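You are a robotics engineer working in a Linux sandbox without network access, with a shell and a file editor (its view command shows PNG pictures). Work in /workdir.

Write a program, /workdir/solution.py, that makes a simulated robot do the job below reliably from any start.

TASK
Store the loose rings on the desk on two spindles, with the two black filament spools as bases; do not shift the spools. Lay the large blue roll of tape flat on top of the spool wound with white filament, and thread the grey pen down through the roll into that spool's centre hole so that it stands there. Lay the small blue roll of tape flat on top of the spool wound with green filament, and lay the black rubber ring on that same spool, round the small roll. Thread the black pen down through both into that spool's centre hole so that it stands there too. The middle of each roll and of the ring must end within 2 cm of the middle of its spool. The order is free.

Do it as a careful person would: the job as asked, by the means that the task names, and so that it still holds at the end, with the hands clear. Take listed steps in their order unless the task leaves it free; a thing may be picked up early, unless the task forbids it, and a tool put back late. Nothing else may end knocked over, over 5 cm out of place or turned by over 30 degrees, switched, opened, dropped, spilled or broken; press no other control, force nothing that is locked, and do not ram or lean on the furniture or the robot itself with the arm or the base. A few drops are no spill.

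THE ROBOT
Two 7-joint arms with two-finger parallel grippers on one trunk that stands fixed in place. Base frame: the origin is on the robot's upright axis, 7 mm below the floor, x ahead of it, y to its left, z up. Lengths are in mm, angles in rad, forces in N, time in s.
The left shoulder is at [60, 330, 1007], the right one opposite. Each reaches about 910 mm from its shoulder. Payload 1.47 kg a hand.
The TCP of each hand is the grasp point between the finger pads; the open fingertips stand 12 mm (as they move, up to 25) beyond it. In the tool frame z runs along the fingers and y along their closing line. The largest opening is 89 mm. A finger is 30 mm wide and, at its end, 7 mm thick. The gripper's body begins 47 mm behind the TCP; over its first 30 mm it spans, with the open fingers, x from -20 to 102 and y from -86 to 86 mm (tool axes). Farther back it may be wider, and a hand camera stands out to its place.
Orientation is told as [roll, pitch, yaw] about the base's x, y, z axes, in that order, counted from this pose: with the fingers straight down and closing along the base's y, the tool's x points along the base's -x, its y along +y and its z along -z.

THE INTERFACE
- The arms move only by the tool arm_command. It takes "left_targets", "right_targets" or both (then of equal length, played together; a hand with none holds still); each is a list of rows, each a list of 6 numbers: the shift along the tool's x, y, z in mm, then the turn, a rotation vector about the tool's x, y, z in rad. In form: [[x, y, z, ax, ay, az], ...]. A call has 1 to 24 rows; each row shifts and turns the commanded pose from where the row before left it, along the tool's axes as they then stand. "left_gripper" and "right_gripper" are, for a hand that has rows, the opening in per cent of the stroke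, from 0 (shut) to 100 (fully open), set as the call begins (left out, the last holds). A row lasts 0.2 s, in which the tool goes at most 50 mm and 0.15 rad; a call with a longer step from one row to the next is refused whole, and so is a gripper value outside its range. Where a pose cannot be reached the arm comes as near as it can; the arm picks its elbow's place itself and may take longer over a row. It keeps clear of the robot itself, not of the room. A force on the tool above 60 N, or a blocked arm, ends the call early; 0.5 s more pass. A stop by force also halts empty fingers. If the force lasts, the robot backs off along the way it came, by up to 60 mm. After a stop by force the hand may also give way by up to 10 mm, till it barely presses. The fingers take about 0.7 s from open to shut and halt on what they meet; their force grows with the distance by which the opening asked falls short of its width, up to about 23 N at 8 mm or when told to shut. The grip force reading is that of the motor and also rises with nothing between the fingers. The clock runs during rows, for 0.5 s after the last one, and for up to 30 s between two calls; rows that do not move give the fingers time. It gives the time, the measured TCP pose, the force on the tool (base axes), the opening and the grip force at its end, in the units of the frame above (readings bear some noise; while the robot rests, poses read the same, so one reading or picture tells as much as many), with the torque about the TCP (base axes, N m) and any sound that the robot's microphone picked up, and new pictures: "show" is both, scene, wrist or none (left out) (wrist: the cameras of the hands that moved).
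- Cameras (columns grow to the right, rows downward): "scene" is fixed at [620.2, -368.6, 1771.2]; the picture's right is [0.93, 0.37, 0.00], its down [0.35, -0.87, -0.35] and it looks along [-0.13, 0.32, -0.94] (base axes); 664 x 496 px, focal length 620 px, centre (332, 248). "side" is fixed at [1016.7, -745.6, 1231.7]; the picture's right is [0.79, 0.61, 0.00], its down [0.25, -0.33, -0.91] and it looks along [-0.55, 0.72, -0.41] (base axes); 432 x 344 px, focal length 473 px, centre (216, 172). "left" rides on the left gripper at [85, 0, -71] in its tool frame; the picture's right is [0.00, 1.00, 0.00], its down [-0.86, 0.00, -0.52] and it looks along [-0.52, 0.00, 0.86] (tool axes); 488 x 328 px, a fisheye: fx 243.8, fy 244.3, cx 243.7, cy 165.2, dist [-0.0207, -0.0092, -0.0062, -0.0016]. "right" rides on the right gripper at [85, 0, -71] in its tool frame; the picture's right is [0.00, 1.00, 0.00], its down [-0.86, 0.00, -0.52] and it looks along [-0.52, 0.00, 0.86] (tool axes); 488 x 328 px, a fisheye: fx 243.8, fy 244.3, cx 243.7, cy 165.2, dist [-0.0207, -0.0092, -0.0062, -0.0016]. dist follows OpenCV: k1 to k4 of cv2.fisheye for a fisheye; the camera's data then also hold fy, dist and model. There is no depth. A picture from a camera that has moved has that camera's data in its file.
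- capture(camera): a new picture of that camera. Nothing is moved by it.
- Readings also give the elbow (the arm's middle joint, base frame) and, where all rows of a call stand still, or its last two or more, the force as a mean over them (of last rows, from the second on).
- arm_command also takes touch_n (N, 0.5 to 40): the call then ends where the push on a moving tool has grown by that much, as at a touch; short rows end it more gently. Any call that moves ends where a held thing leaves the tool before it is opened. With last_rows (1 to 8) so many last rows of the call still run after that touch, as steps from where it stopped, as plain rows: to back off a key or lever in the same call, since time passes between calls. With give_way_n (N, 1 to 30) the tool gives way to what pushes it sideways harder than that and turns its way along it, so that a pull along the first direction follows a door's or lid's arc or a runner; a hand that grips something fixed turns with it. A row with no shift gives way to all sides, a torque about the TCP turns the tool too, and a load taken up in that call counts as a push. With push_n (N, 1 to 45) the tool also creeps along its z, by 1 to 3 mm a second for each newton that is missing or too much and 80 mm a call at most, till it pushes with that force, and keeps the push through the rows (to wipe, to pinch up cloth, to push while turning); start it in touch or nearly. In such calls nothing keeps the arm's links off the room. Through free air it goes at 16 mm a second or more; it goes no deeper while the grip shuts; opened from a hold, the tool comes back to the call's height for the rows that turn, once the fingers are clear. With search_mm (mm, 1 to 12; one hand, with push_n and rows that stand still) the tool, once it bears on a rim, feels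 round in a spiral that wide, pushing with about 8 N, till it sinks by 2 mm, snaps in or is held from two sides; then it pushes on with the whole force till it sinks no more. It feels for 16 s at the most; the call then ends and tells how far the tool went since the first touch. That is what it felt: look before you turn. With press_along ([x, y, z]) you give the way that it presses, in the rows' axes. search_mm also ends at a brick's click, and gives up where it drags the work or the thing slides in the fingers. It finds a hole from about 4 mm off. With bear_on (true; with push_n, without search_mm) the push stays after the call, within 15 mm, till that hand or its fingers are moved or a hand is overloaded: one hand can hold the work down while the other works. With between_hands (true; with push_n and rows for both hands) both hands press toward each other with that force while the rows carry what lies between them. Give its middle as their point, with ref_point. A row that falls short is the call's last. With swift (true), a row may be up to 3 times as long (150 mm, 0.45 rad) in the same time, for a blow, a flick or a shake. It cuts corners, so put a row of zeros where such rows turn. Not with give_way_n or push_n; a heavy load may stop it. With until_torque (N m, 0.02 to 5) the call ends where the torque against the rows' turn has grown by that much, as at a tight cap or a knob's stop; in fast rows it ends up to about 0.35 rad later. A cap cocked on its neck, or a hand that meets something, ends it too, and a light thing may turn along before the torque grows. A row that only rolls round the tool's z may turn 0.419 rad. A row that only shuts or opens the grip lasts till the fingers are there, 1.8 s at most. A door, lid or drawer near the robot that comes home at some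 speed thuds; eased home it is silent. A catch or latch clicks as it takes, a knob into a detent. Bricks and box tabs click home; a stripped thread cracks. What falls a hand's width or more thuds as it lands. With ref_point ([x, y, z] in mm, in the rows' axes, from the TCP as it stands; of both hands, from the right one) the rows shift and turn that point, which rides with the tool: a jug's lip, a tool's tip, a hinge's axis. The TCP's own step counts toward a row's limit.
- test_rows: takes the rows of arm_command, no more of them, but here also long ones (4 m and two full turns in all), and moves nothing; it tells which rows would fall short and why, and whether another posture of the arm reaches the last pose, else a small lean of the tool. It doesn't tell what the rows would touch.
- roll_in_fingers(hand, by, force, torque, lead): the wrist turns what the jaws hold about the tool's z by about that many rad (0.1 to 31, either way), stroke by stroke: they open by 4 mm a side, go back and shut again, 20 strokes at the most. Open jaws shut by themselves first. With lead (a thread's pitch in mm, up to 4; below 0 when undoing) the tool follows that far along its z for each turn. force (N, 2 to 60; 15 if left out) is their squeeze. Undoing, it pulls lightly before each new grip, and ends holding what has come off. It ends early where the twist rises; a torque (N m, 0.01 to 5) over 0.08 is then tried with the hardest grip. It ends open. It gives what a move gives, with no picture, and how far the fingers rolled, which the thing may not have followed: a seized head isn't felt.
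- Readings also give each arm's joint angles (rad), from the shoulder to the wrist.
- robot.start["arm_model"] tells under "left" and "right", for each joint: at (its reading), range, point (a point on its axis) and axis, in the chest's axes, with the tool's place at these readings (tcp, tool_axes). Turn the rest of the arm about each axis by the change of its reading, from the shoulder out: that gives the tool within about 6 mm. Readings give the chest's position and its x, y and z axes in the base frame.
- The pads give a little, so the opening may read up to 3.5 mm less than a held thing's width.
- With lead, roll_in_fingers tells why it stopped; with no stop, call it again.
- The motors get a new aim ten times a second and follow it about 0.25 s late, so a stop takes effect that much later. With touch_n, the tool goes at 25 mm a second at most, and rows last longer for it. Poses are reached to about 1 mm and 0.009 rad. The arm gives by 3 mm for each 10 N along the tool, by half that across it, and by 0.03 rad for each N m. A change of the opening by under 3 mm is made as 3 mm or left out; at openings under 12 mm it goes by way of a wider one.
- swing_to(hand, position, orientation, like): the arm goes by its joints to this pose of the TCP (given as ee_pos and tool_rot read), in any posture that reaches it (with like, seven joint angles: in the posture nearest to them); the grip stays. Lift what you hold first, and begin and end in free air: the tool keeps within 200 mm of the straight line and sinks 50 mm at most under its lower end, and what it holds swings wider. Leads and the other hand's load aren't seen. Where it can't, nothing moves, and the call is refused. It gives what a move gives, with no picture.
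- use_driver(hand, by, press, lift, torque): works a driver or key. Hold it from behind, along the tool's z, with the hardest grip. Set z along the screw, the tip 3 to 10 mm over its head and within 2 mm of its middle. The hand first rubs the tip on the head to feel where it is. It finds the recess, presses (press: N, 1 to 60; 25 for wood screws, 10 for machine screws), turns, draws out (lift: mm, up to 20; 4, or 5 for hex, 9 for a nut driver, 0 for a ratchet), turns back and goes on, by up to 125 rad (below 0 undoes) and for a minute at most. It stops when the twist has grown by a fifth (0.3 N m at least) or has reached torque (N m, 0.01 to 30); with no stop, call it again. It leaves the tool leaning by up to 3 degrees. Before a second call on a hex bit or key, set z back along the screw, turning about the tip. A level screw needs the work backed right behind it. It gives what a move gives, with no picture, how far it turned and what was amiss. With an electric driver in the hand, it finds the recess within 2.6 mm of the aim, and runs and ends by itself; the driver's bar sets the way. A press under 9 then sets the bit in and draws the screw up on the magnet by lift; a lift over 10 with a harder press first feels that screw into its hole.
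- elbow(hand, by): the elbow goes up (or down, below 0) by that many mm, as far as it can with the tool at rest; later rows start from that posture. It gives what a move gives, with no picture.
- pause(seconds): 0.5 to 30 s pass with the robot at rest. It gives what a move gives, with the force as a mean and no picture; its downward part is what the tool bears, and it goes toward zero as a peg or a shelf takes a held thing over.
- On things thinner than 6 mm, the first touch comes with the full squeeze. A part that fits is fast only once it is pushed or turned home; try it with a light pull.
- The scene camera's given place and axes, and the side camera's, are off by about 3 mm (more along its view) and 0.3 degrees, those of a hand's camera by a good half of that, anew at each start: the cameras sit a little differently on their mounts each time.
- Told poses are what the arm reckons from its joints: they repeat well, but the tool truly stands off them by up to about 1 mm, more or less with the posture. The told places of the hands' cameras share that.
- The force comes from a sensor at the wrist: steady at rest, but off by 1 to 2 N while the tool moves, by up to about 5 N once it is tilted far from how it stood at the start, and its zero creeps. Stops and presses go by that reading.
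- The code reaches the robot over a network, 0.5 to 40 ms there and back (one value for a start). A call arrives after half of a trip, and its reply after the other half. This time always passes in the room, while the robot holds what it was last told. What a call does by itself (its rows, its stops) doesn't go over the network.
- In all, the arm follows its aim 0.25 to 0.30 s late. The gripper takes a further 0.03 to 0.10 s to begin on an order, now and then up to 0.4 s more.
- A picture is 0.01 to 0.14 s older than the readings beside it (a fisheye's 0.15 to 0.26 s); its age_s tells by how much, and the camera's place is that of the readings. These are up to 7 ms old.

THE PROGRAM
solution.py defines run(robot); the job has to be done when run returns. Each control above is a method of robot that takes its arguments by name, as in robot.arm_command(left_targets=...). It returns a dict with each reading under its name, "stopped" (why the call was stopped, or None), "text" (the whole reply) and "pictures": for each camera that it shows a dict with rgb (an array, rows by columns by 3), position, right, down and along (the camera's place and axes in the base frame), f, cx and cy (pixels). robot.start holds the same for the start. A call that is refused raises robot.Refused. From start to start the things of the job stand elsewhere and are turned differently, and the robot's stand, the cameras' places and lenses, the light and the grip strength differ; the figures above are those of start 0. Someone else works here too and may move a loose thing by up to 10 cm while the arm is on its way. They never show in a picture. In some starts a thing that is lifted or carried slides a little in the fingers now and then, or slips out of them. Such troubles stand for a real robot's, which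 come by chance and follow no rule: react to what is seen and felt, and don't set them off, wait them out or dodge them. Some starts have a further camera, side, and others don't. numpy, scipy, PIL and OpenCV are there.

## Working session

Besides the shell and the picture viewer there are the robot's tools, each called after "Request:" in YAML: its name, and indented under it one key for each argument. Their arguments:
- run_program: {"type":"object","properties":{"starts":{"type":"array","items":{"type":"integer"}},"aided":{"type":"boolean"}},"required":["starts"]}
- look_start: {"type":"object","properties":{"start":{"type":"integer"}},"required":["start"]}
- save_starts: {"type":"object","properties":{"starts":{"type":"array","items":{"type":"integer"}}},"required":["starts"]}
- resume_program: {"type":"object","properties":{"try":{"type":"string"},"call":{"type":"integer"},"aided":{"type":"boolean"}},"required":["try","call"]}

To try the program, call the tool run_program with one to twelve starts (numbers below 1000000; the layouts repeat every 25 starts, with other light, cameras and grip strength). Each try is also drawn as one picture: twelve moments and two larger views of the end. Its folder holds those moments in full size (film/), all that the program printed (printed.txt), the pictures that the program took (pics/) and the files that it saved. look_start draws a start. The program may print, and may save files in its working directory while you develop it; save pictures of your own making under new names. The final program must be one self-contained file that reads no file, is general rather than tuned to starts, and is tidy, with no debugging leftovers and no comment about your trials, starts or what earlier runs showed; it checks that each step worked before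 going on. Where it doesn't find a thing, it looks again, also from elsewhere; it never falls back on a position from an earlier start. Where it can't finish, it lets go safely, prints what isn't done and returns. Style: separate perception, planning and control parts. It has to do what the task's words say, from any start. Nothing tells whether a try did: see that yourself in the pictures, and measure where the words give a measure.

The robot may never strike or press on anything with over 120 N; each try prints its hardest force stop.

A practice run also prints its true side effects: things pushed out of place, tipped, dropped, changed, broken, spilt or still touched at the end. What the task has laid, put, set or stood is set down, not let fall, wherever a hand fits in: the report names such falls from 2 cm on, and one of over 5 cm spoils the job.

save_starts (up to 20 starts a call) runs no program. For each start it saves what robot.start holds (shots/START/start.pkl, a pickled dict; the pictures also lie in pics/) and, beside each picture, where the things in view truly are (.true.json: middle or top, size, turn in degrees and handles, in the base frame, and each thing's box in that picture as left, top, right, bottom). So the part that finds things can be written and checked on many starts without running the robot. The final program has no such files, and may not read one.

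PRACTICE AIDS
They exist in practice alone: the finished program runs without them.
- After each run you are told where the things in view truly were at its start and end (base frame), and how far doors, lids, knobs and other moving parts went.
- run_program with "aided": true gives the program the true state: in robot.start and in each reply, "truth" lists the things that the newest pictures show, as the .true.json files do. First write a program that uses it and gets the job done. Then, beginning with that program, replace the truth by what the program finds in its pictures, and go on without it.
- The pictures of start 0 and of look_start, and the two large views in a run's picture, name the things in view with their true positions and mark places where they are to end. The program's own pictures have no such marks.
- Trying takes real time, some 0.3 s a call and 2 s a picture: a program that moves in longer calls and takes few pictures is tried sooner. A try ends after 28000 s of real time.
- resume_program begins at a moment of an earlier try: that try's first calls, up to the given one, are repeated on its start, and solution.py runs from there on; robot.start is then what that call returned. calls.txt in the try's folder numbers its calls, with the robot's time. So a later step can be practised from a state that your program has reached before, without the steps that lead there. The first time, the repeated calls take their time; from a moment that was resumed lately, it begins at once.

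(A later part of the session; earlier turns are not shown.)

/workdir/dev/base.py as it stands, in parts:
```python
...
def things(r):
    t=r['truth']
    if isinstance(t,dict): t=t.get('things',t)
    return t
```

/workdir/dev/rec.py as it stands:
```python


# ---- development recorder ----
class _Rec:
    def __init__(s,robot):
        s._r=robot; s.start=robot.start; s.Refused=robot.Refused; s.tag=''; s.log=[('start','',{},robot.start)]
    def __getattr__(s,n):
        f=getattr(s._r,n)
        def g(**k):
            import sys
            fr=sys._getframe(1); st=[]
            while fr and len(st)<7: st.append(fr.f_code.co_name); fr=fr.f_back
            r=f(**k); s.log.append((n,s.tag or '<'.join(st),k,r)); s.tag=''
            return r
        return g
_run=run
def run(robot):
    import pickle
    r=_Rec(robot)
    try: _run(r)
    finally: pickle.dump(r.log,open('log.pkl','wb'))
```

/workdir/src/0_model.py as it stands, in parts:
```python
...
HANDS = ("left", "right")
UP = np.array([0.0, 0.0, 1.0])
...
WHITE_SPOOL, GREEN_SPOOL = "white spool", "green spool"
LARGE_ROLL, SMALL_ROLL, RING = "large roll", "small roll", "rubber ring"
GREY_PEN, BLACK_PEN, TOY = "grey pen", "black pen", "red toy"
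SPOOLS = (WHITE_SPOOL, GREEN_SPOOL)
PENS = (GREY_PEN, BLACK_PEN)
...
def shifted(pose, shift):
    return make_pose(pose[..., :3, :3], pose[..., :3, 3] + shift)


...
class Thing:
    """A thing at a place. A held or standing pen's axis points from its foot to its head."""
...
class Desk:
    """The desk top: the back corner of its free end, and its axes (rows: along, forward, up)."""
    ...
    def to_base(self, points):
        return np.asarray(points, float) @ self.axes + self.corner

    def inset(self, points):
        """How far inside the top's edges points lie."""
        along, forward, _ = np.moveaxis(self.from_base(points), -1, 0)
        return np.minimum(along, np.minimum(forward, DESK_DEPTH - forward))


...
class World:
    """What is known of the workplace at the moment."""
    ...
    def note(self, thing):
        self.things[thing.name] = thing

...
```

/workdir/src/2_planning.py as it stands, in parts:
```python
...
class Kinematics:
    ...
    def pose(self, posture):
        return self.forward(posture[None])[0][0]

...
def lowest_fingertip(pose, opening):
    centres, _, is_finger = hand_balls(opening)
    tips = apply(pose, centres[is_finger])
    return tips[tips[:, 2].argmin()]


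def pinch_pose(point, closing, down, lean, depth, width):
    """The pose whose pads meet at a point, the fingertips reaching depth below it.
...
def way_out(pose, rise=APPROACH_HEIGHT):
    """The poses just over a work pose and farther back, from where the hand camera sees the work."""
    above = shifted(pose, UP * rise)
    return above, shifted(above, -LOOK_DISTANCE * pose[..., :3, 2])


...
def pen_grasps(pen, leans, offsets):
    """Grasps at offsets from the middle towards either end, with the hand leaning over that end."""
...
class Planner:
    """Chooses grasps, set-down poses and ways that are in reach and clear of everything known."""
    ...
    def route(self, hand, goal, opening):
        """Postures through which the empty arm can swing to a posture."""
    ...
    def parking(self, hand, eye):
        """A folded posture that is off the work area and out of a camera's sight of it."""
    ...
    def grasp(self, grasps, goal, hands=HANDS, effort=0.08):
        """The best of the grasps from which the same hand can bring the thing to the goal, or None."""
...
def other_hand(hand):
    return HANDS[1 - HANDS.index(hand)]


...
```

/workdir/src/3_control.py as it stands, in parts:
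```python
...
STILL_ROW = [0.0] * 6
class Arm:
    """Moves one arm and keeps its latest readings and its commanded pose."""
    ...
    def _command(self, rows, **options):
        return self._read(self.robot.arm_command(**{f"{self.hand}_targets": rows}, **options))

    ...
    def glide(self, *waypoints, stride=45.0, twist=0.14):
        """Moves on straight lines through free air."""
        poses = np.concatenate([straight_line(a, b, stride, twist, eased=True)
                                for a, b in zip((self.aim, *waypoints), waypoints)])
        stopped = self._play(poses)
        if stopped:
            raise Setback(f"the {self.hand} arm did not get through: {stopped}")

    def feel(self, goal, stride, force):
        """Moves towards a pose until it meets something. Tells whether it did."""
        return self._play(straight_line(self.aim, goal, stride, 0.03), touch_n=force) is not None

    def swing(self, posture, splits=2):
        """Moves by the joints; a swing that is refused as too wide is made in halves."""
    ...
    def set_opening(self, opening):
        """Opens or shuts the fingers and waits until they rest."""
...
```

View /workdir/start0/pics/000_scene.png

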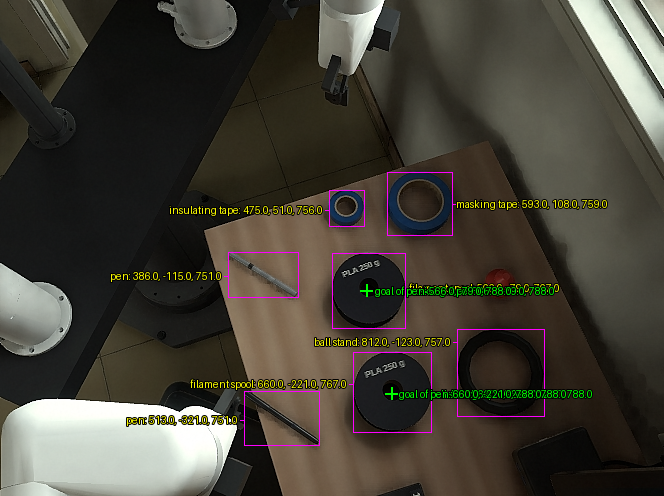

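```bash
cd /workdir && cat runs/006_start13/printed.txt; cat runs/006_start13/calls.txt | cut -c1-170; cat dev/e3.py
```

```text
rubber ring right cost 0.64 lean 0 open 42 plan 0.3s
 touch True 1.2
 w 22.1 22.1 held err [-1.7 -0.1 -0. ]
 set True [-0.1 -0.1 -0.2]
 result [ 0. -9.  0.]
small roll right cost 2.30 lean 35 open 84 plan 1.9s
 w 60.0 60.0 held err [-1.   0.1 -0.5]
 set True [-0.2 -0.4  0.6]
 result [-1.  -1.   0.5]
large roll left cost 0.40 lean 0 open 42 plan 0.6s
 w 19.2 19.2 held err [-0.6  2.7 -0.6]
 set True [-0.2 -0.7  0.9]
 result [-1.   2.   0.5]
black pen right cost 0.88 lean 45 open 28 plan 0.2s
 touch True 0.6
black pen SETBACK the right arm did not get through: stopped in row 8 (right hand): the held thing left the tool; the commanded pose is now the measured one
black pen NO PLAN
grey pen left cost 1.33 lean 45 open 28 plan 0.2s
 touch True 0.4
 w 10.4 10.4 held err [-0.2  0.1  0.6]
 set True [-0.3 -0.6  0. ]
 result [ 2. -3.  0.]
1 2.3 s swing_to
2 5.4 s swing_to
3 5.4 s capture
4 7.4 s swing_to
5 7.4 s capture
6 8.7 s swing_to
7 8.7 s capture
8 11.2 s swing_to
9 12.6 s arm_command
10 12.6 s capture
11 13.8 s arm_command
12 15.7 s arm_command
13 17.9 s arm_command
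14 18.7 s arm_command
15 20.1 s arm_command
16 21.0 s arm_command
17 21.0 s capture
18 22.4 s arm_command
19 22.5 s capture
20 25.1 s arm_command
21 25.1 s capture
22 26.6 s arm_command
23 28.7 s arm_command
24 29.9 s arm_command
25 32.2 s arm_command
26 32.3 s capture
27 36.4 s swing_to
28 38.6 s arm_command
29 38.6 s capture
30 39.8 s arm_command
31 41.7 s arm_command
32 42.5 s arm_command
33 44.4 s arm_command
34 45.4 s arm_command
35 45.4 s capture
36 46.6 s arm_command
37 46.6 s capture
38 51.0 s arm_command
39 51.0 s capture
40 54.0 s arm_command
41 56.1 s arm_command
42 57.2 s arm_command
43 59.6 s arm_command
44 59.6 s capture
45 62.6 s swing_to
46 65.6 s swing_to
47 67.0 s arm_command
48 67.0 s capture
49 68.2 s arm_command
50 70.2 s arm_command
51 71.0 s arm_command
52 72.3 s arm_command
53 73.3 s arm_command
54 73.3 s capture
55 74.7 s arm_command
56 74.8 s capture
57 77.5 s arm_command
58 77.5 s capture
59 79.3 s arm_command
60 81.4 s arm_command
61 82.6 s arm_command
62 85.0 s arm_command
63 85.0 s capture
64 87.4 s swing_to
65 89.3 s swing_to
66 90.7 s arm_command
67 90.7 s capture
68 91.9 s arm_command
69 93.9 s arm_command
70 96.0 s arm_command
71 96.7 s arm_command
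72 98.1 s arm_command
73 99.1 s arm_command
74 99.1 s capture
75 101.2 s arm_command
76 101.2 s capture
77 102.6 s arm_command
78 104.3 s swing_to
79 104.4 s capture
80 110.6 s swing_to
81 111.6 s arm_command
82 111.6 s capture
83 112.9 s arm_command
84 114.9 s arm_command
85 116.8 s arm_command
86 117.5 s arm_command
87 118.7 s arm_command
88 119.7 s arm_command
89 119.7 s capture
90 122.5 s arm_command
91 122.6 s capture
92 127.6 s arm_command
93 127.7 s capture
94 127.7 s capture
95 133.1 s arm_command
96 134.2 s arm_command
97 136.8 s arm_command
98 138.0 s arm_command
99 140.4 s arm_command
100 140.4 s capture
101 142.6 s swing_to
102 142.6 s capture
def run(robot):
    h='left'; arm=Arm(robot,h)
    def show(t):
        r=[x for x in robot.log if 't' in x[3]][-1][3]
        print(t,r['t'],r[h+'_ft_force'],r[h+'_width'],str([(x['centre'],x['yaw'],x['tilt']) for x in r['truth'] if x['name'] in('ball stand','filament spool') and x['centre'][1]<-100]).replace('.0',''))
    show('s'); robot.capture(camera='side'); robot.capture(camera=h)
    arm.set_opening(28); show('open'); robot.capture(camera=h)
    for i in range(3): robot.pause(seconds=1); show('wait')
    for i in range(6):
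        arm.glide(shifted(arm.aim,UP*4)); show('up')
        if i in(1,3): robot.capture(camera=h)
    robot.capture(camera='side')
```

```bash
cd /workdir && cat > dev/penlog.py <<'E'
import pickle,sys,numpy as np,glob
for d in sorted(glob.glob('runs/00[56]_*')):
    L=pickle.load(open(d+'/log.pkl','rb'))
    for i,(n,tag,k,r) in enumerate(L):
        if tag.startswith('gripped') and 'pen' in tag:
            h=k['camera']; out=[]
            for j in range(i-1,min(i+4,len(L))):
                rr=L[j][3]
                if 't' in rr: out.append(f"w{rr[h+'_width']} f{rr[h+'_finger_force']} F{np.round(rr[h+'_ft_force'],1).tolist()} n{len(L[j][2].get(h+'_targets',[]))} {(rr['stopped'] or '')[:18]}")
                if 't' in rr and rr['stopped']: break
            print(d[5:],tag[8:],i,' | '.join(out))
E
python3 dev/penlog.py
```

```text
005_start0 black pen 73 w10.3 f22.5 F[0.6, 0.1, 0.4] n2  | w10.3 f23.1 F[0.5, 0.0, -0.2] n11  | w9.9 f23.1 F[0.0, 0.6, -0.4] n24 
005_start0 grey pen 95 w10.3 f22.7 F[0.3, 0.1, -0.2] n2  | w0.0 f18.6 F[0.7, 0.2, -0.5] n11 stopped in row 6 (
005_start0 grey pen 110 w10.3 f22.3 F[0.3, 0.3, 0.0] n2  | w10.3 f22.8 F[0.5, 0.5, -0.2] n11  | w10.3 f22.9 F[0.3, 0.3, 0.1] n24 
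005_start4 black pen 75 w10.6 f25.5 F[-0.7, 1.8, 2.0] n2  | w10.6 f26.0 F[-0.8, 1.6, 1.2] n11  | w10.6 f26.2 F[-0.6, 1.3, 1.6] n24 
005_start4 grey pen 98 w10.6 f25.5 F[0.1, -0.1, 0.0] n2  | w10.6 f26.0 F[0.1, 0.1, -0.5] n11  | w0.0 f21.2 F[0.2, 0.0, -0.4] n23 stopped in row 7 (
005_start4 grey pen 115 w10.6 f25.8 F[0.3, -0.1, -0.3] n2  | w10.6 f25.7 F[0.4, 0.0, -0.4] n11  | w9.9 f25.8 F[0.1, -0.5, -0.3] n21 
006_start1 grey pen 73 w10.4 f28.2 F[-0.6, 0.2, 0.2] n2  | w0.0 f22.5 F[-0.4, 0.2, -0.1] n11 stopped in row 11 
006_start11 black pen 88 w10.3 f28.0 F[0.6, 0.4, -0.3] n2  | w10.3 f27.8 F[0.2, 0.4, -0.6] n11  | w10.3 f28.0 F[0.0, -0.3, -0.1] n21 
006_start11 grey pen 109 w10.3 f27.9 F[0.6, 0.3, -0.2] n2  | w10.3 f28.0 F[0.7, 0.3, -0.7] n7  | w10.3 f28.1 F[0.2, 0.3, -0.5] n24 
006_start12 black pen 74 w10.3 f27.5 F[-1.4, -0.5, 0.7] n2  | w10.3 f28.4 F[-1.0, 0.1, 0.4] n11  | w10.3 f27.7 F[0.2, 0.1, 0.7] n24 
006_start12 grey pen 95 w0.0 f21.3 F[-1.2, 0.5, -0.2] n2  | w27.9 f0.2 F[-1.3, 0.6, -0.3] n2  | w27.9 f0.1 F[-0.9, 0.8, -0.3] n5 
006_start12 grey pen 108 w10.3 f28.1 F[-1.2, 0.7, -0.4] n2  | w10.3 f28.1 F[-0.8, 0.7, -0.1] n11  | w10.3 f27.6 F[0.6, 0.3, 0.2] n20 
006_start12 grey pen 131 w0.0 f22.6 F[-1.4, 0.3, 0.3] n2  | w18.0 f0.0 F[-1.3, 0.3, 0.3] n2  | w18.0 f0.1 F[-1.2, 0.4, 0.5] n4 
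006_start13 black pen 74 w10.4 f27.5 F[0.3, -0.3, 0.3] n2  | w0.0 f21.9 F[0.3, -0.2, -0.1] n11 stopped in row 8 (
006_start13 grey pen 89 w10.4 f26.8 F[-0.2, 0.0, 0.0] n2  | w10.4 f26.6 F[-0.2, 0.2, 0.0] n11  | w10.4 f27.1 F[-0.5, 0.2, -0.2] n22 
006_start2 black pen 86 w10.2 f28.4 F[-0.6, 0.7, -0.9] n2  | w10.2 f27.2 F[-0.7, 0.8, -0.8] n10  | w10.2 f27.6 F[0.5, 0.0, 0.8] n21 
006_start2 grey pen 108 w10.2 f28.1 F[0.5, -0.4, -0.6] n2  | w10.2 f28.1 F[0.6, -0.4, -0.8] n11  | w9.9 f28.2 F[1.4, 0.4, -0.6] n21 
006_start3 black pen 54 w10.4 f23.8 F[0.2, -0.1, 0.4] n2  | w10.4 f24.3 F[0.3, -0.1, 0.0] n10  | w10.4 f24.0 F[-0.4, 0.1, -0.2] n22 
006_start3 grey pen 72 w0.0 f18.2 F[0.4, -0.1, 0.4] n2  | w28.0 f0.0 F[0.5, -0.1, 0.3] n2  | w28.0 f0.0 F[0.4, -0.1, 0.2] n5 
006_start3 grey pen 85 w10.4 f24.0 F[0.4, 0.0, 2.8] n2  | w10.4 f23.9 F[0.2, -0.2, -0.1] n11  | w10.4 f24.2 F[-0.3, 0.3, -0.5] n21 
006_start5 black pen 74 w10.5 f27.7 F[-0.3, -0.5, -0.2] n2  | w10.5 f28.4 F[-0.2, -0.3, -0.2] n10  | w10.5 f27.7 F[-0.5, -0.2, -0.4] n20 
006_start5 grey pen 95 w10.5 f28.2 F[-0.4, -0.4, -0.2] n2  | w10.5 f28.0 F[-0.2, -0.1, -0.4] n11  | w10.5 f27.5 F[-0.1, -0.2, -0.7] n24 
006_start7 black pen 75 w10.4 f27.7 F[-0.4, -0.1, 0.1] n2  | w10.4 f28.1 F[-0.5, -0.2, -0.1] n11  | w10.4 f27.9 F[-0.4, 0.1, 0.2] n20 
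006_start7 grey pen 97 w10.4 f28.0 F[-1.1, -0.4, 0.3] n2  | w10.4 f28.0 F[-1.1, -0.1, -0.4] n11  | w10.4 f28.1 F[1.2, -0.9, -1.3] n21 
```

```bash
cd /workdir && python3 - <<'E'
import pickle,numpy as np,cv2
L=pickle.load(open('runs/006_start13/log.pkl','rb'))
ims=[]
for i in (74,76,89,93):
    p=list(L[i][3]['pictures'].values())[0]['rgb']; ims.append(cv2.resize(p[100:328,130:358],None,fx=2,fy=2,interpolation=cv2.INTER_CUBIC))
m=np.hstack(ims); cv2.imwrite('/tmp/a.png',(255*(m/255.)**0.6).astype(np.uint8)[:,:,::-1])
for i in (72,73,75,77): print(i,[t for t in L[i][3]['truth'] if t['name']=='pen'])
print(L[77][3]['text'])
E
```

```text
72 [{'name': 'pen', 'centre': [519.0, 77.0, 748.0], 'size': [140.0, 10.0, 9.0], 'yaw': -151.0, 'tilt': 0, 'foot_top_z': [743.0, 752.0]}, {'name': 'pen', 'centre': [447.0, -243.0, 748.0], 'size': [140.0, 10.0, 9.0], 'yaw': -78.0, 'tilt': 0, 'foot_top_z': [743.0, 752.0]}]
73 [{'name': 'pen', 'centre': [519.0, 77.0, 748.0], 'size': [140.0, 10.0, 9.0], 'yaw': -151.0, 'tilt': 0, 'foot_top_z': [743.0, 752.0]}, {'name': 'pen', 'centre': [447.0, -243.0, 748.0], 'size': [140.0, 10.0, 9.0], 'yaw': -78.0, 'tilt': 0, 'foot_top_z': [743.0, 752.0]}]
75 [{'name': 'pen', 'centre': [519.0, 77.0, 748.0], 'size': [140.0, 10.0, 9.0], 'yaw': -151.0, 'tilt': 0, 'foot_top_z': [743.0, 752.0]}, {'name': 'pen', 'centre': [318.0, -181.0, 542.0], 'size': [140.0, 10.0, 9.0], 'yaw': 27.0, 'tilt': 128, 'foot_top_z': [503.0, 582.0]}]
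77 [{'name': 'pen', 'centre': [519.0, 77.0, 748.0], 'size': [140.0, 10.0, 9.0], 'yaw': -151.0, 'tilt': 0, 'foot_top_z': [743.0, 752.0]}, {'name': 'pen', 'centre': [264.0, 221.0, 8.0], 'size': [140.0, 10.0, 9.0], 'yaw': -114.0, 'tilt': 60, 'foot_top_z': [1.0, 15.0]}]
t: 102.6
left_ee_pos: [325.0, 329.9, 1077.0]
left_tool_rot: [-0.004, -0.002, 0.794]
left_ft_force: [0.0, -0.1, 0.4]
left_mean force: [-0.1, 0.05, 0.23]
left_torque: [0.02, 0.0, 0.0]
left_width: 31.7
left_finger_force: 0.1
left_joint angles: [-0.033, -0.735, 0.021, 2.344, 0.016, 1.527, -2.365]
left_elbow: [-96.8, 324.0, 1260.0]
right_ee_pos: [456.5, -290.6, 907.3]
right_tool_rot: [0.007, 0.785, -1.356]
right_ft_force: [0.5, -0.2, -0.1]
right_mean force: [0.44, -0.18, -0.06]
right_torque: [0.04, 0.08, 0.05]
right_width: 49.6
right_finger_force: 0.1
right_joint angles: [-0.335, 0.099, 0.068, 2.206, 0.698, 1.332, -2.398]
right_elbow: [138.2, -352.9, 1292.8]
right joints allow a turn about the tool's z of: [5.411, -0.524]
chest position: [-0.0, 0.1, 1007.2]
chest axes: [[1.0, 0.0, 0.0], [0.0, 1.0, 0.0], [0.0, 0.0, 1.0]]
heard: thud
```

View /tmp/a.png

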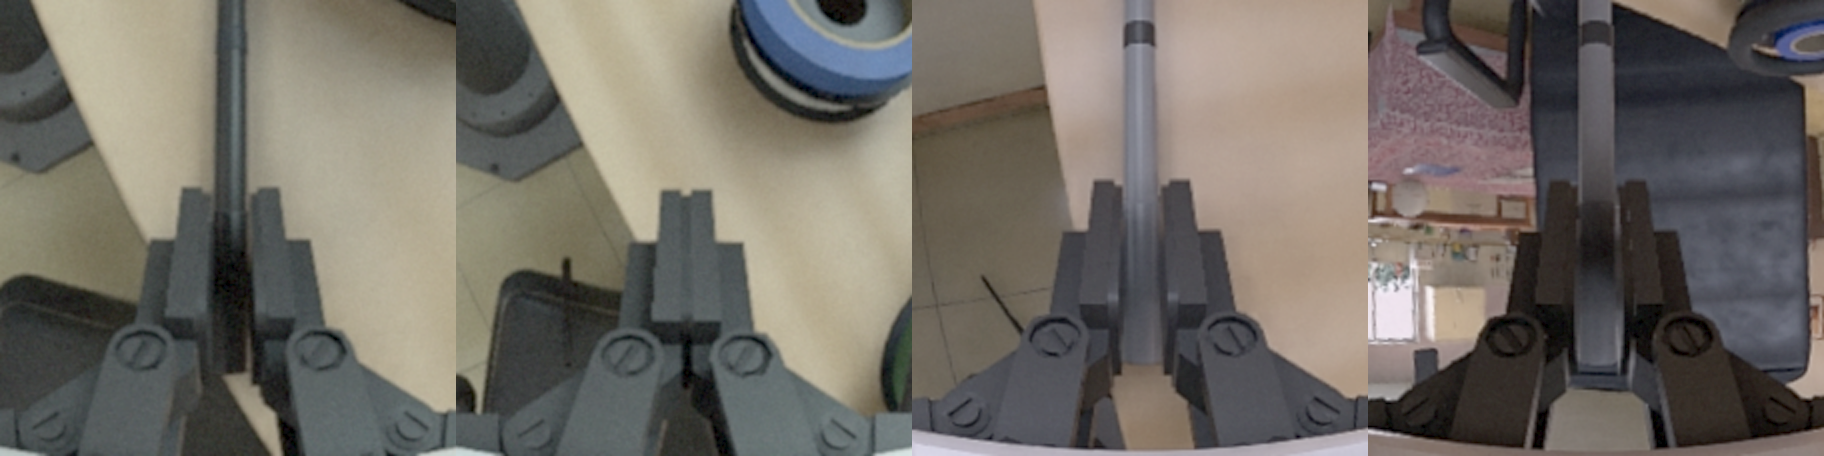

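```bash
cd /workdir && cat > dev/penlog.py <<'E'
import pickle,sys,numpy as np,glob
from scipy.spatial.transform import Rotation as R
FD=np.diag([-1.,1,-1])
kind={'rubber ring':'ball stand','small roll':'insulating tape','large roll':'masking tape','grey pen':'pen','black pen':'pen'}
for d in sorted(glob.glob('runs/00[56]_*')):
    L=pickle.load(open(d+'/log.pkl','rb'))
    for i,(n,tag,k,r) in enumerate(L):
        if tag.startswith('gripped'):
            h=k['camera']; out=[]
            if L[i-1][3][h+'_width']<1: continue
            for j in range(i-1,min(i+4,len(L))):
                rr=L[j][3]
                if 't' in rr:
                    M=R.from_euler('xyz',rr[h+'_tool_rot']).as_matrix()@FD; p=np.array(rr[h+'_ee_pos'])
                    c=[t for t in rr['truth'] if t['name']==kind[tag[8:]]]
                    if not c: continue
                    t=min(c,key=lambda t:np.linalg.norm(t['centre']-p))
                    out.append(f"w{rr[h+'_width']} {(M.T@(t['centre']-p)).round().astype(int).tolist()} t{t['tilt']}")
            print(d[5:],tag[8:],' | '.join(out))
E
python3 dev/penlog.py
```

```text
005_start0 rubber ring w22.1 [-1, 59, 20] t0 | w21.6 [-1, 59, 21] t0 | w21.6 [0, 57, 23] t2
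005_start0 small roll w61.6 [0, -1, 18] t0 | w61.6 [0, 0, 18] t0 | w61.6 [-1, 0, 17] t0
005_start0 large roll w18.9 [0, 44, 18] t0 | w18.9 [1, 44, 18] t0 | w18.9 [0, 44, 21] t0
005_start0 black pen w10.3 [17, 0, 53] t0 | w10.3 [17, 0, 53] t0 | w9.9 [17, -1, 53] t87
005_start0 grey pen w10.3 [17, 0, 52] t0 | w0.0 [-56, 1, 111] t0 | w49.9 [-57, 0, 111] t0
005_start0 grey pen w10.3 [17, 1, 53] t0 | w10.3 [17, 1, 53] t0 | w10.3 [18, 1, 52] t76
005_start4 rubber ring w21.1 [-5, -59, 21] t0 | w21.1 [-5, -59, 21] t0 | w21.1 [-5, -60, 21] t0
005_start4 small roll w62.0 [0, 0, 16] t0 | w62.0 [0, 0, 17] t0 | w62.0 [0, 0, 17] t0
005_start4 large roll w20.5 [0, -46, 16] t0 | w20.5 [0, -46, 17] t0 | w20.1 [1, -47, 21] t0
005_start4 black pen w10.6 [18, 0, 52] t0 | w10.6 [17, 0, 52] t0 | w10.6 [17, 1, 52] t75
005_start4 grey pen w10.6 [18, 0, 51] t0 | w10.6 [17, 1, 52] t0 | w0.0 [-61, 26, 191] t60
005_start4 grey pen w10.6 [17, 0, 52] t60 | w10.6 [17, 0, 52] t60 | w9.9 [17, 1, 52] t90
006_start1 rubber ring w22.4 [0, 59, 16] t0 | w22.4 [-1, 58, 16] t0 | w22.4 [0, 58, 15] t0
006_start1 small roll w61.3 [3, 0, 19] t0 | w61.3 [4, 0, 18] t0 | w61.3 [4, 0, 18] t0
006_start1 large roll w20.4 [0, 45, 20] t0 | w20.4 [0, 45, 20] t0 | w20.4 [1, 46, 20] t3
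006_start1 grey pen w10.4 [18, 0, 53] t0 | w0.0 [-187, 182, 95] t0 | w49.6 [-187, 182, 95] t0
006_start11 rubber ring w19.2 [-8, 59, 19] t0 | w19.2 [-8, 59, 20] t0 | w19.2 [-8, 59, 20] t0
006_start11 small roll w21.6 [-45, -8, 23] t0 | w83.5 [-46, -8, 23] t0 | w83.5 [-47, -4, 137] t0
006_start11 small roll w61.6 [0, 0, 17] t0 | w61.6 [0, 0, 17] t0 | w61.6 [0, 0, 17] t0
006_start11 large roll w19.6 [0, 45, 18] t0 | w19.6 [1, 45, 18] t0 | w19.6 [1, 45, 18] t0
006_start11 black pen w10.3 [17, 0, 52] t0 | w10.3 [18, 0, 52] t0 | w10.3 [17, -1, 53] t90
006_start11 grey pen w10.3 [17, 0, 52] t0 | w10.3 [17, 0, 52] t0 | w10.3 [17, 0, 52] t74
006_start12 rubber ring w21.1 [2, 59, 22] t1 | w21.1 [2, 59, 21] t1 | w21.1 [2, 59, 22] t1
006_start12 small roll w61.2 [5, 0, 19] t0 | w61.2 [4, 0, 19] t0 | w60.7 [4, -1, 20] t0
006_start12 large roll w19.6 [1, -45, 18] t0 | w19.6 [1, -46, 18] t0 | w18.7 [0, -45, 18] t1
006_start12 black pen w10.3 [18, 0, 52] t0 | w10.3 [17, 0, 52] t0 | w10.3 [18, -1, 52] t86
006_start12 grey pen w10.3 [21, 0, 49] t0 | w10.3 [20, 0, 49] t0 | w10.3 [20, 0, 50] t90
006_start13 rubber ring w22.1 [0, 58, 18] t0 | w22.1 [0, 58, 18] t0 | w22.1 [0, 58, 18] t0
006_start13 small roll w60.0 [-11, -1, 19] t0 | w60.0 [-12, 0, 19] t0 | w60.0 [-12, -1, 19] t0
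006_start13 large roll w19.2 [0, -45, 17] t0 | w19.2 [0, -45, 18] t0 | w19.2 [0, -45, 18] t0
006_start13 black pen w10.4 [17, 0, 52] t0 | w0.0 [132, 137, 358] t0 | w49.6 [132, 137, 358] t0
006_start13 grey pen w10.4 [18, 0, 52] t0 | w10.4 [17, 0, 52] t0 | w10.4 [17, 0, 52] t90
006_start2 rubber ring w20.5 [1, 58, 21] t1 | w20.5 [1, 58, 21] t1 | w20.5 [1, 58, 22] t1
006_start2 small roll w60.2 [5, 0, 19] t0 | w60.2 [5, 0, 19] t0 | w60.2 [5, 0, 20] t0
006_start2 large roll w20.5 [-1, -46, 18] t0 | w20.5 [-1, -45, 18] t0 | w20.5 [-2, -45, 19] t0
006_start2 black pen w10.2 [9, 0, 44] t0 | w10.2 [9, 0, 45] t0 | w10.2 [9, -1, 44] t90
006_start2 grey pen w10.2 [17, 0, 52] t0 | w10.2 [18, 0, 52] t0 | w9.9 [17, 0, 52] t91
006_start3 rubber ring w21.1 [-3, -58, 20] t0 | w21.1 [-3, -59, 20] t0 | w21.1 [-2, -58, 20] t0
006_start3 large roll w20.0 [-1, -45, 18] t0 | w20.0 [0, -46, 18] t0 | w20.0 [-1, -45, 18] t0
006_start3 black pen w10.4 [17, 1, 52] t0 | w10.4 [17, 0, 53] t0 | w10.4 [21, 0, 48] t83
006_start3 grey pen w10.4 [18, 0, 53] t0 | w10.4 [18, -1, 53] t0 | w10.4 [18, -1, 53] t90
006_start5 rubber ring w21.2 [-1, 59, 17] t0 | w21.2 [0, 58, 17] t0 | w21.2 [-1, 58, 17] t0
006_start5 small roll w61.5 [-1, 0, 17] t0 | w61.5 [0, 0, 17] t0 | w61.5 [-1, 0, 17] t0
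006_start5 large roll w20.0 [0, 45, 18] t0 | w20.0 [-1, 46, 18] t0 | w20.0 [-1, 45, 18] t0
006_start5 black pen w10.5 [30, -1, 40] t0 | w10.5 [30, 0, 39] t0 | w10.5 [30, 0, 39] t90
006_start5 grey pen w10.5 [18, 0, 53] t0 | w10.5 [18, 0, 53] t0 | w10.5 [18, 0, 53] t76
006_start7 rubber ring w21.3 [1, 57, 22] t0 | w21.3 [1, 57, 22] t0 | w21.3 [1, 58, 21] t0
006_start7 small roll w60.8 [5, -1, 18] t0 | w60.8 [5, 0, 18] t0 | w60.8 [6, 0, 18] t0
006_start7 large roll w18.8 [0, 45, 18] t0 | w18.8 [0, 45, 18] t0 | w18.8 [0, 45, 18] t0
006_start7 black pen w10.4 [16, 0, 52] t0 | w10.4 [17, -1, 52] t0 | w10.4 [17, 0, 53] t90
006_start7 grey pen w10.4 [17, 0, 52] t0 | w10.4 [17, 0, 51] t0 | w10.4 [16, 0, 51] t90
```

```bash
cd /workdir && cat > dev/e4.py <<'E'
def run(robot):
    h='right'; arm=Arm(robot,h); last=[None]
    def show(t):
        r=[x for x in robot.log if 't' in x[3]][-1][3]
        c=min([x for x in r['truth'] if x['name']=='pen'],key=lambda x:np.linalg.norm(x['centre']-arm.pose[:3,3]))
        s=(r[h+'_width'],(c['centre']-arm.pose[:3,3]).round().tolist(),c['yaw'],c['tilt'])
        print(t,r['t'],*s)
    show('s')
    arm.glide(shifted(arm.aim,UP*8)); show('up')
    for i in range(8): robot.pause(seconds=1.5); show('wait')
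    try:
      for i in range(8):
        arm.glide(shifted(arm.aim,UP*20)); show('up')
      for i in range(4): robot.pause(seconds=3); show('wait')
    except Setback as e: print(e); show('lost')
E
cat src/0_model.py src/2_planning.py src/3_control.py dev/e4.py dev/rec.py > solution.py
```

```text
(no output)
```

Request:
resume_program:
  try: "runs/006_start13"
  call: 73
  aided: true

```text
start 13: the program ran to its end; ended at 119 s after 13 calls; force stops 0; side effects: none; picture: runs/008_start13/film.png
truly, at the start (base frame, mm): masking tape middle [634.0, 30.0, 756.0], turned -92.0 degrees; filament spool middle [513.0, -133.0, 763.0], turned 137.0 degrees; pen middle [519.0, 77.0, 748.0], turned -151.0 degrees; insulating tape middle [375.0, -76.0, 753.0], turned -32.0 degrees; filament spool middle [644.0, -322.0, 763.0], turned 87.0 degrees; ball stand middle [792.0, -194.0, 753.0], turned 52.0 degrees; pen middle [447.0, -243.0, 748.0], turned -78.0 degrees
truly, at the end (base frame, mm): masking tape middle [512.0, -131.0, 796.0], turned -108.0 degrees; filament spool middle [513.0, -133.0, 763.0], turned 137.0 degrees; pen middle [519.0, 77.0, 748.0], turned -151.0 degrees; insulating tape middle [640.0, -319.0, 793.0], turned -66.0 degrees; filament spool middle [641.0, -318.0, 763.0], turned 87.0 degrees; ball stand middle [644.0, -331.0, 793.0], turned 35.0 degrees; pen middle [379.0, -413.0, 561.0], turned 126.0 degrees; keyboard esc key middle [710.0, -430.0, 758.0], slid to -0.0 (shut 0.0, open 3.0); keyboard letter z key middle [734.0, -427.0, 758.0], slid to -0.0 (shut 0.0, open 3.0); keyboard letter a key middle [744.0, -409.0, 758.0], slid to -0.0 (shut 0.0, open 3.0); keyboard letter q key middle [756.0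, -392.0, 758.0], slid to -0.0 (shut 0.0, open 3.0); keyboard one key middle [767.0, -374.0, 758.0], slid to -0.0 (shut 0.0, open 3.0); keyboard letter x key middle [746.0, -442.0, 758.0], slid to -0.0 (shut 0.0, open 3.0); keyboard letter s key middle [757.0, -424.0, 758.0], slid to -0.0 (shut 0.0, open 3.0); keyboard letter w key middle [768.0, -407.0, 758.0], slid to -0.0 (shut 0.0, open 3.0); keyboard two key middle [779.0, -389.0, 758.0], slid to -0.0 (shut 0.0, open 3.0)
truly, parts that move: keyboard esc key slides from 0 (shut) to 3 (open) mm: -0 at the start, -0 to -0 on the way, -0 at the end; keyboard one key slides from 0 (shut) to 3 (open) mm: -0 at the start, -0 to -0 on the way, -0 at the end; keyboard letter q key slides from 0 (shut) to 3 (open) mm: -0 at the start, -0 to -0 on the way, -0 at the end; keyboard letter a key slides from 0 (shut) to 3 (open) mm: -0 at the start, -0 to -0 on the way, -0 at the end; keyboard letter z key slides from 0 (shut) to 3 (open) mm: -0 at the start, -0 to -0 on the way, -0 at the end; keyboard letter w key slides from 0 (shut) to 3 (open) mm: -0 at the start, -0 to -0 on the way, -0 at the end; keyboard two key slides from 0 (shut) to 3 (open) mm: -0 at the start, -0 to -0 on the way, -0 at the end; keyboard letter s key slides from 0 (shut) to 3 (open) mm: -0 at the start, -0 to -0 on the way, -0 at the end
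s 99.1 10.4 [-10.0, 48.0, -25.0] -78.0 0
up 99.8 10.4 [-10.0, 48.0, -25.0] -78.0 0
wait 101.9 10.4 [-10.0, 48.0, -25.0] -78.0 0
wait 103.9 10.4 [-10.0, 48.0, -25.0] -78.0 0
wait 105.9 10.4 [-10.0, 48.0, -25.0] -78.0 0
wait 107.9 10.4 [-10.0, 48.0, -25.0] -78.0 0
wait 110.0 10.4 [-10.0, 48.0, -25.0] -78.0 0
wait 112.0 10.4 [-10.0, 48.0, -25.0] -78.0 0
wait 114.0 10.4 [-10.0, 48.0, -25.0] -78.0 0
wait 116.0 10.4 [-10.0, 48.0, -25.0] -78.0 0
up 116.9 10.4 [-10.0, 48.0, -25.0] -78.0 0
up 117.7 10.4 [-10.0, 48.0, -26.0] -78.0 0
up 118.5 4.0 [-12.0, 19.0, -88.0] -91.0 33
the right arm did not get through: stopped in row 1 (right hand): the held thing left the tool; the commanded pose is now the measured one
lost 118.8 0.0 [-80.0, -115.0, -277.0] 128.0 122
```

```bash
cd /workdir && cat > dev/e5.py <<'E'
def run(robot):
    import json
    P=json.load(open('/workdir/dev/par.json')); h=P['h']; arm=Arm(robot,h)
    def pen():
        r=[x for x in robot.log if 't' in x[3]][-1][3]
        return r,min([x for x in r['truth'] if x['name']=='pen'],key=lambda x:np.linalg.norm(x['centre']-arm.pose[:3,3]))
    def show(t):
        r,c=pen()
        print(t,r['t'],r[h+'_width'],r[h+'_finger_force'],(c['centre']-arm.pose[:3,3]).round().tolist(),c['yaw'],c['tilt'])
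    r,c=pen(); z=P['z']; a=np.radians(c['yaw']); ax=np.array([np.cos(a),np.sin(a),0]); c0=np.array(c['centre'])
    if ax@arm.pose[:3,2]>0: ax=-ax
    g=pinch_pose(np.r_[c['centre'][:2],z+4.6]+P['off']*ax,np.cross(ax,-UP),-UP,np.radians(P['lean']),4.6-P['gap'],10)
    arm.glide(shifted(g,UP*35),shifted(g,UP*4)); arm.feel(shifted(g,-UP*6),1,2); zz=lowest_fingertip(arm.pose,28)[2]; print(zz)
    arm.glide(shifted(g,UP*(zz-z)))
    for o in P['ask']:
        arm._command([STILL_ROW]*5,**{h+'_gripper':o/.89}); show(f'ask {o}')
    try:
      for i in range(6):
        arm.glide(shifted(arm.aim,UP*(25 if i<3 else -10))); show('up')
    except Setback as e: robot.pause(seconds=2); show('lost'); print('landed',pen()[1]['centre']-c0)
E
cat src/0_model.py src/2_planning.py src/3_control.py dev/e5.py dev/rec.py > solution.py
echo '{"h":"right","z":743.5,"off":0,"lean":0,"gap":0,"ask":[12,11.5,11,10.5,10,9.5,9,8.5]}' > dev/par.json
```

```text
(no output)
```

Request:
resume_program:
  try: "runs/006_start13"
  call: 67
  aided: true

```text
start 13: the program ran to its end; ended at 113 s after 17 calls; force stops 0; side effects: pen is still touched; picture: runs/009_start13/film.png
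truly, at the start (base frame, mm): masking tape middle [634.0, 30.0, 756.0], turned -92.0 degrees; filament spool middle [513.0, -133.0, 763.0], turned 137.0 degrees; pen middle [519.0, 77.0, 748.0], turned -151.0 degrees; insulating tape middle [375.0, -76.0, 753.0], turned -32.0 degrees; filament spool middle [644.0, -322.0, 763.0], turned 87.0 degrees; ball stand middle [792.0, -194.0, 753.0], turned 52.0 degrees; pen middle [447.0, -243.0, 748.0], turned -78.0 degrees
truly, at the end (base frame, mm): masking tape middle [512.0, -131.0, 796.0], turned -108.0 degrees; filament spool middle [513.0, -133.0, 763.0], turned 137.0 degrees; pen middle [519.0, 77.0, 748.0], turned -151.0 degrees; insulating tape middle [640.0, -319.0, 793.0], turned -66.0 degrees; filament spool middle [641.0, -318.0, 763.0], turned 87.0 degrees; ball stand middle [644.0, -331.0, 793.0], turned 35.0 degrees; pen middle [447.0, -243.0, 793.0], turned -78.0 degrees; keyboard esc key middle [710.0, -430.0, 758.0], slid to -0.0 (shut 0.0, open 3.0); keyboard letter a key middle [744.0, -409.0, 758.0], slid to -0.0 (shut 0.0, open 3.0); keyboard letter z key middle [734.0, -427.0, 758.0], slid to -0.0 (shut 0.0, open 3.0); keyboard letter q key middle [756.0, -392.0, 758.0], slid to -0.0 (shut 0.0, open 3.0); keyboard one key middle [767.0, -374.0, 758.0], slid to -0.0 (shut 0.0, open 3.0); keyboard letter s key middle [757.0, -424.0, 758.0], slid to -0.0 (shut 0.0, open 3.0); keyboard letter x key middle [746.0, -442.0, 758.0], slid to -0.0 (shut 0.0, open 3.0); keyboard letter w key middle [768.0, -407.0, 758.0], slid to -0.0 (shut 0.0, open 3.0); keyboard two key middle [779.0, -389.0, 758.0], slid to -0.0 (shut 0.0, open 3.0)
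truly, parts that move: keyboard esc key slides from 0 (shut) to 3 (open) mm: -0 at the start, -0 to -0 on the way, -0 at the end; keyboard one key slides from 0 (shut) to 3 (open) mm: -0 at the start, -0 to -0 on the way, -0 at the end; keyboard letter q key slides from 0 (shut) to 3 (open) mm: -0 at the start, -0 to -0 on the way, -0 at the end; keyboard letter a key slides from 0 (shut) to 3 (open) mm: -0 at the start, -0 to -0 on the way, -0 at the end; keyboard letter z key slides from 0 (shut) to 3 (open) mm: -0 at the start, -0 to -0 on the way, -0 at the end; keyboard letter w key slides from 0 (shut) to 3 (open) mm: -0 at the start, -0 to -0 on the way, -0 at the end; keyboard two key slides from 0 (shut) to 3 (open) mm: -0 at the start, -0 to -0 on the way, -0 at the end; keyboard letter s key slides from 0 (shut) to 3 (open) mm: -0 at the start, -0 to -0 on the way, -0 at the end
744.0931041134094
ask 12 97.7 11.5 0.0 [-0.0, 1.0, -21.0] -78.0 0
ask 11.5 99.2 11.5 0.1 [-0.0, 1.0, -21.0] -78.0 0
ask 11 100.8 11.5 0.1 [-0.0, 1.0, -21.0] -78.0 0
ask 10.5 102.4 10.4 0.6 [-1.0, 1.0, -21.0] -78.0 0
ask 10 103.9 10.4 0.3 [-1.0, 1.0, -21.0] -78.0 0
ask 9.5 105.5 10.4 0.2 [-1.0, 1.0, -21.0] -78.0 0
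ask 9 107.0 10.4 4.9 [-1.0, 1.0, -21.0] -78.0 0
ask 8.5 108.8 10.4 18.5 [-1.0, 1.0, -21.0] -78.0 0
up 109.5 10.4 18.3 [-1.0, 1.0, -21.0] -78.0 0
up 110.3 10.4 18.5 [-2.0, 1.0, -21.0] -78.0 0
up 111.1 10.4 18.4 [-1.0, 1.0, -21.0] -78.0 0
up 111.8 10.4 18.4 [-1.0, 1.0, -21.0] -78.0 0
up 112.6 10.4 17.9 [-1.0, 1.0, -21.0] -78.0 0
up 113.4 10.4 18.2 [-1.0, 1.0, -21.0] -78.0 0
```

```bash
cd /workdir && cat > dev/e6.py <<'E'
CAMERA_PLACE=np.array([85.,0,-71]); CAMERA_FREE_SIGHT=0.35
def run(robot):
    import pickle,os,json
    PAR=json.load(open('/workdir/dev/par.json'))
    T=[x for x in robot.start['truth'] if 'size' in x]
    D=pickle.load(open('/workdir/dev/desk.pkl','rb')); s=int(os.getcwd().split('start')[-1])%25
    O,u,v,z=D[s]; z=[t for t in T if t['name']=='pen'][0]['foot_top_z'][0]
    world=World(Desk(np.r_[O,z],np.array([[*u,0],[*v,0],[0,0,1.]])))
    def mk(name,t):
        a=np.radians(t['yaw']); c=np.array(t['centre'],float)
        if name in PENS and abs(c[2]-z-4.6)<1.5: c[2]=z+4.6
        return Thing(name,c,np.array([np.cos(a),np.sin(a),0]) if name in PENS else UP)
    kind={RING:'ball stand',SMALL_ROLL:'insulating tape',LARGE_ROLL:'masking tape',GREY_PEN:'pen',BLACK_PEN:'pen',WHITE_SPOOL:'filament spool',GREEN_SPOOL:'filament spool'}
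    def upd(r):
        for n,k in kind.items():
            c=[t for t in r['truth'] if t['name']==k]
            if n in PENS+SPOOLS:
                if len(c)==2: world.note(mk(n,c[n in(BLACK_PEN,GREEN_SPOOL)]))
            elif c: world.note(mk(n,c[0]))
    upd(robot.start); world.note(Thing(TOY,world.desk.to_base([267,98,27]),UP))
    arms={h:Arm(robot,h) for h in HANDS}; P=Planner(world,arms); eye=robot.start['pictures']['scene']['position']; parked=set()
    def travel(h,q):
        for x in P.route(h,q,arms[h].opening): arms[h].swing(x)
    def park(h):
        if h not in parked: travel(h,P.parking(h,eye)); parked.add(h)
    last=lambda:[x for x in robot.log if 't' in x[3]][-1][3]
    for lean,off,gap,ask in PAR:
        ok=[n for n in PENS if abs(world.things[n].centre[2]-z-4.6)<1]
        g=None
        for name in sorted(ok,key=lambda n:-world.desk.inset(world.things[n].centre)):
            g=P.grasp(pen_grasps(world.things[name],np.radians([lean]),(off,)),replace(world.things[name],centre=world.things[name].centre+UP*30))
            if g: break
        if not g: print('no plan',lean); continue
        h=g.hand; arm=arms[h]; park(other_hand(h)); parked.discard(h); travel(h,g.posture); arm.set_opening(g.opening)
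        above,look=way_out(g.pose); arm.glide(above,shifted(g.pose,UP*4)); arm.feel(shifted(g.pose,-UP*6),1,2); zz=lowest_fingertip(arm.pose,g.opening)[2]
        at=shifted(g.pose,UP*(zz-z+gap-.7)); arm.glide(at); arm._command([STILL_ROW]*4,**{h+'_gripper':ask/.89})
        def st():
            r=last(); c=[t for t in r['truth'] if t['name']=='pen'][name==BLACK_PEN]
            return np.r_[r[h+'_width']*5,(np.linalg.inv(arm.pose)@[*c['centre'],1])[:3],c['tilt'],np.diff(c['foot_top_z'])/2],c
        s0,c0=st(); t0=last()['t']; print(lean,off,ask,name,'f',last()[h+'_finger_force'],s0.round().astype(int).tolist())
        try:
            for i in range(10):
                arm.glide(shifted(at,UP*(70 if i%2==0 else 40)),stride=8)
                s1,_=st()
                if np.abs(s1-s0).max()>1.4: print('   change %.1f'%(last()['t']-t0),s1.round().astype(int).tolist()); s0=s1
            arm.glide(shifted(at,UP*1)); arm.set_opening(20)
        except Setback as e:
            t=last()['t']-t0; robot.pause(seconds=1.5); print('   LOST %.1f'%t,np.subtract(st()[1]['centre'],c0['centre']))
        arm.glide(shifted(at,UP*70),look); upd(last())
E
cat src/0_model.py src/2_planning.py src/3_control.py dev/e6.py dev/rec.py > solution.py
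echo '[[0,0,0,8.0],[0,42,0,8.0],[20,42,0,8.0],[45,42,0,8.0],[0,0,0,0],[0,42,0,8.0],[20,42,0,8.0],[45,42,0,8.0]]' > dev/par.json
```

```text
(no output)
```

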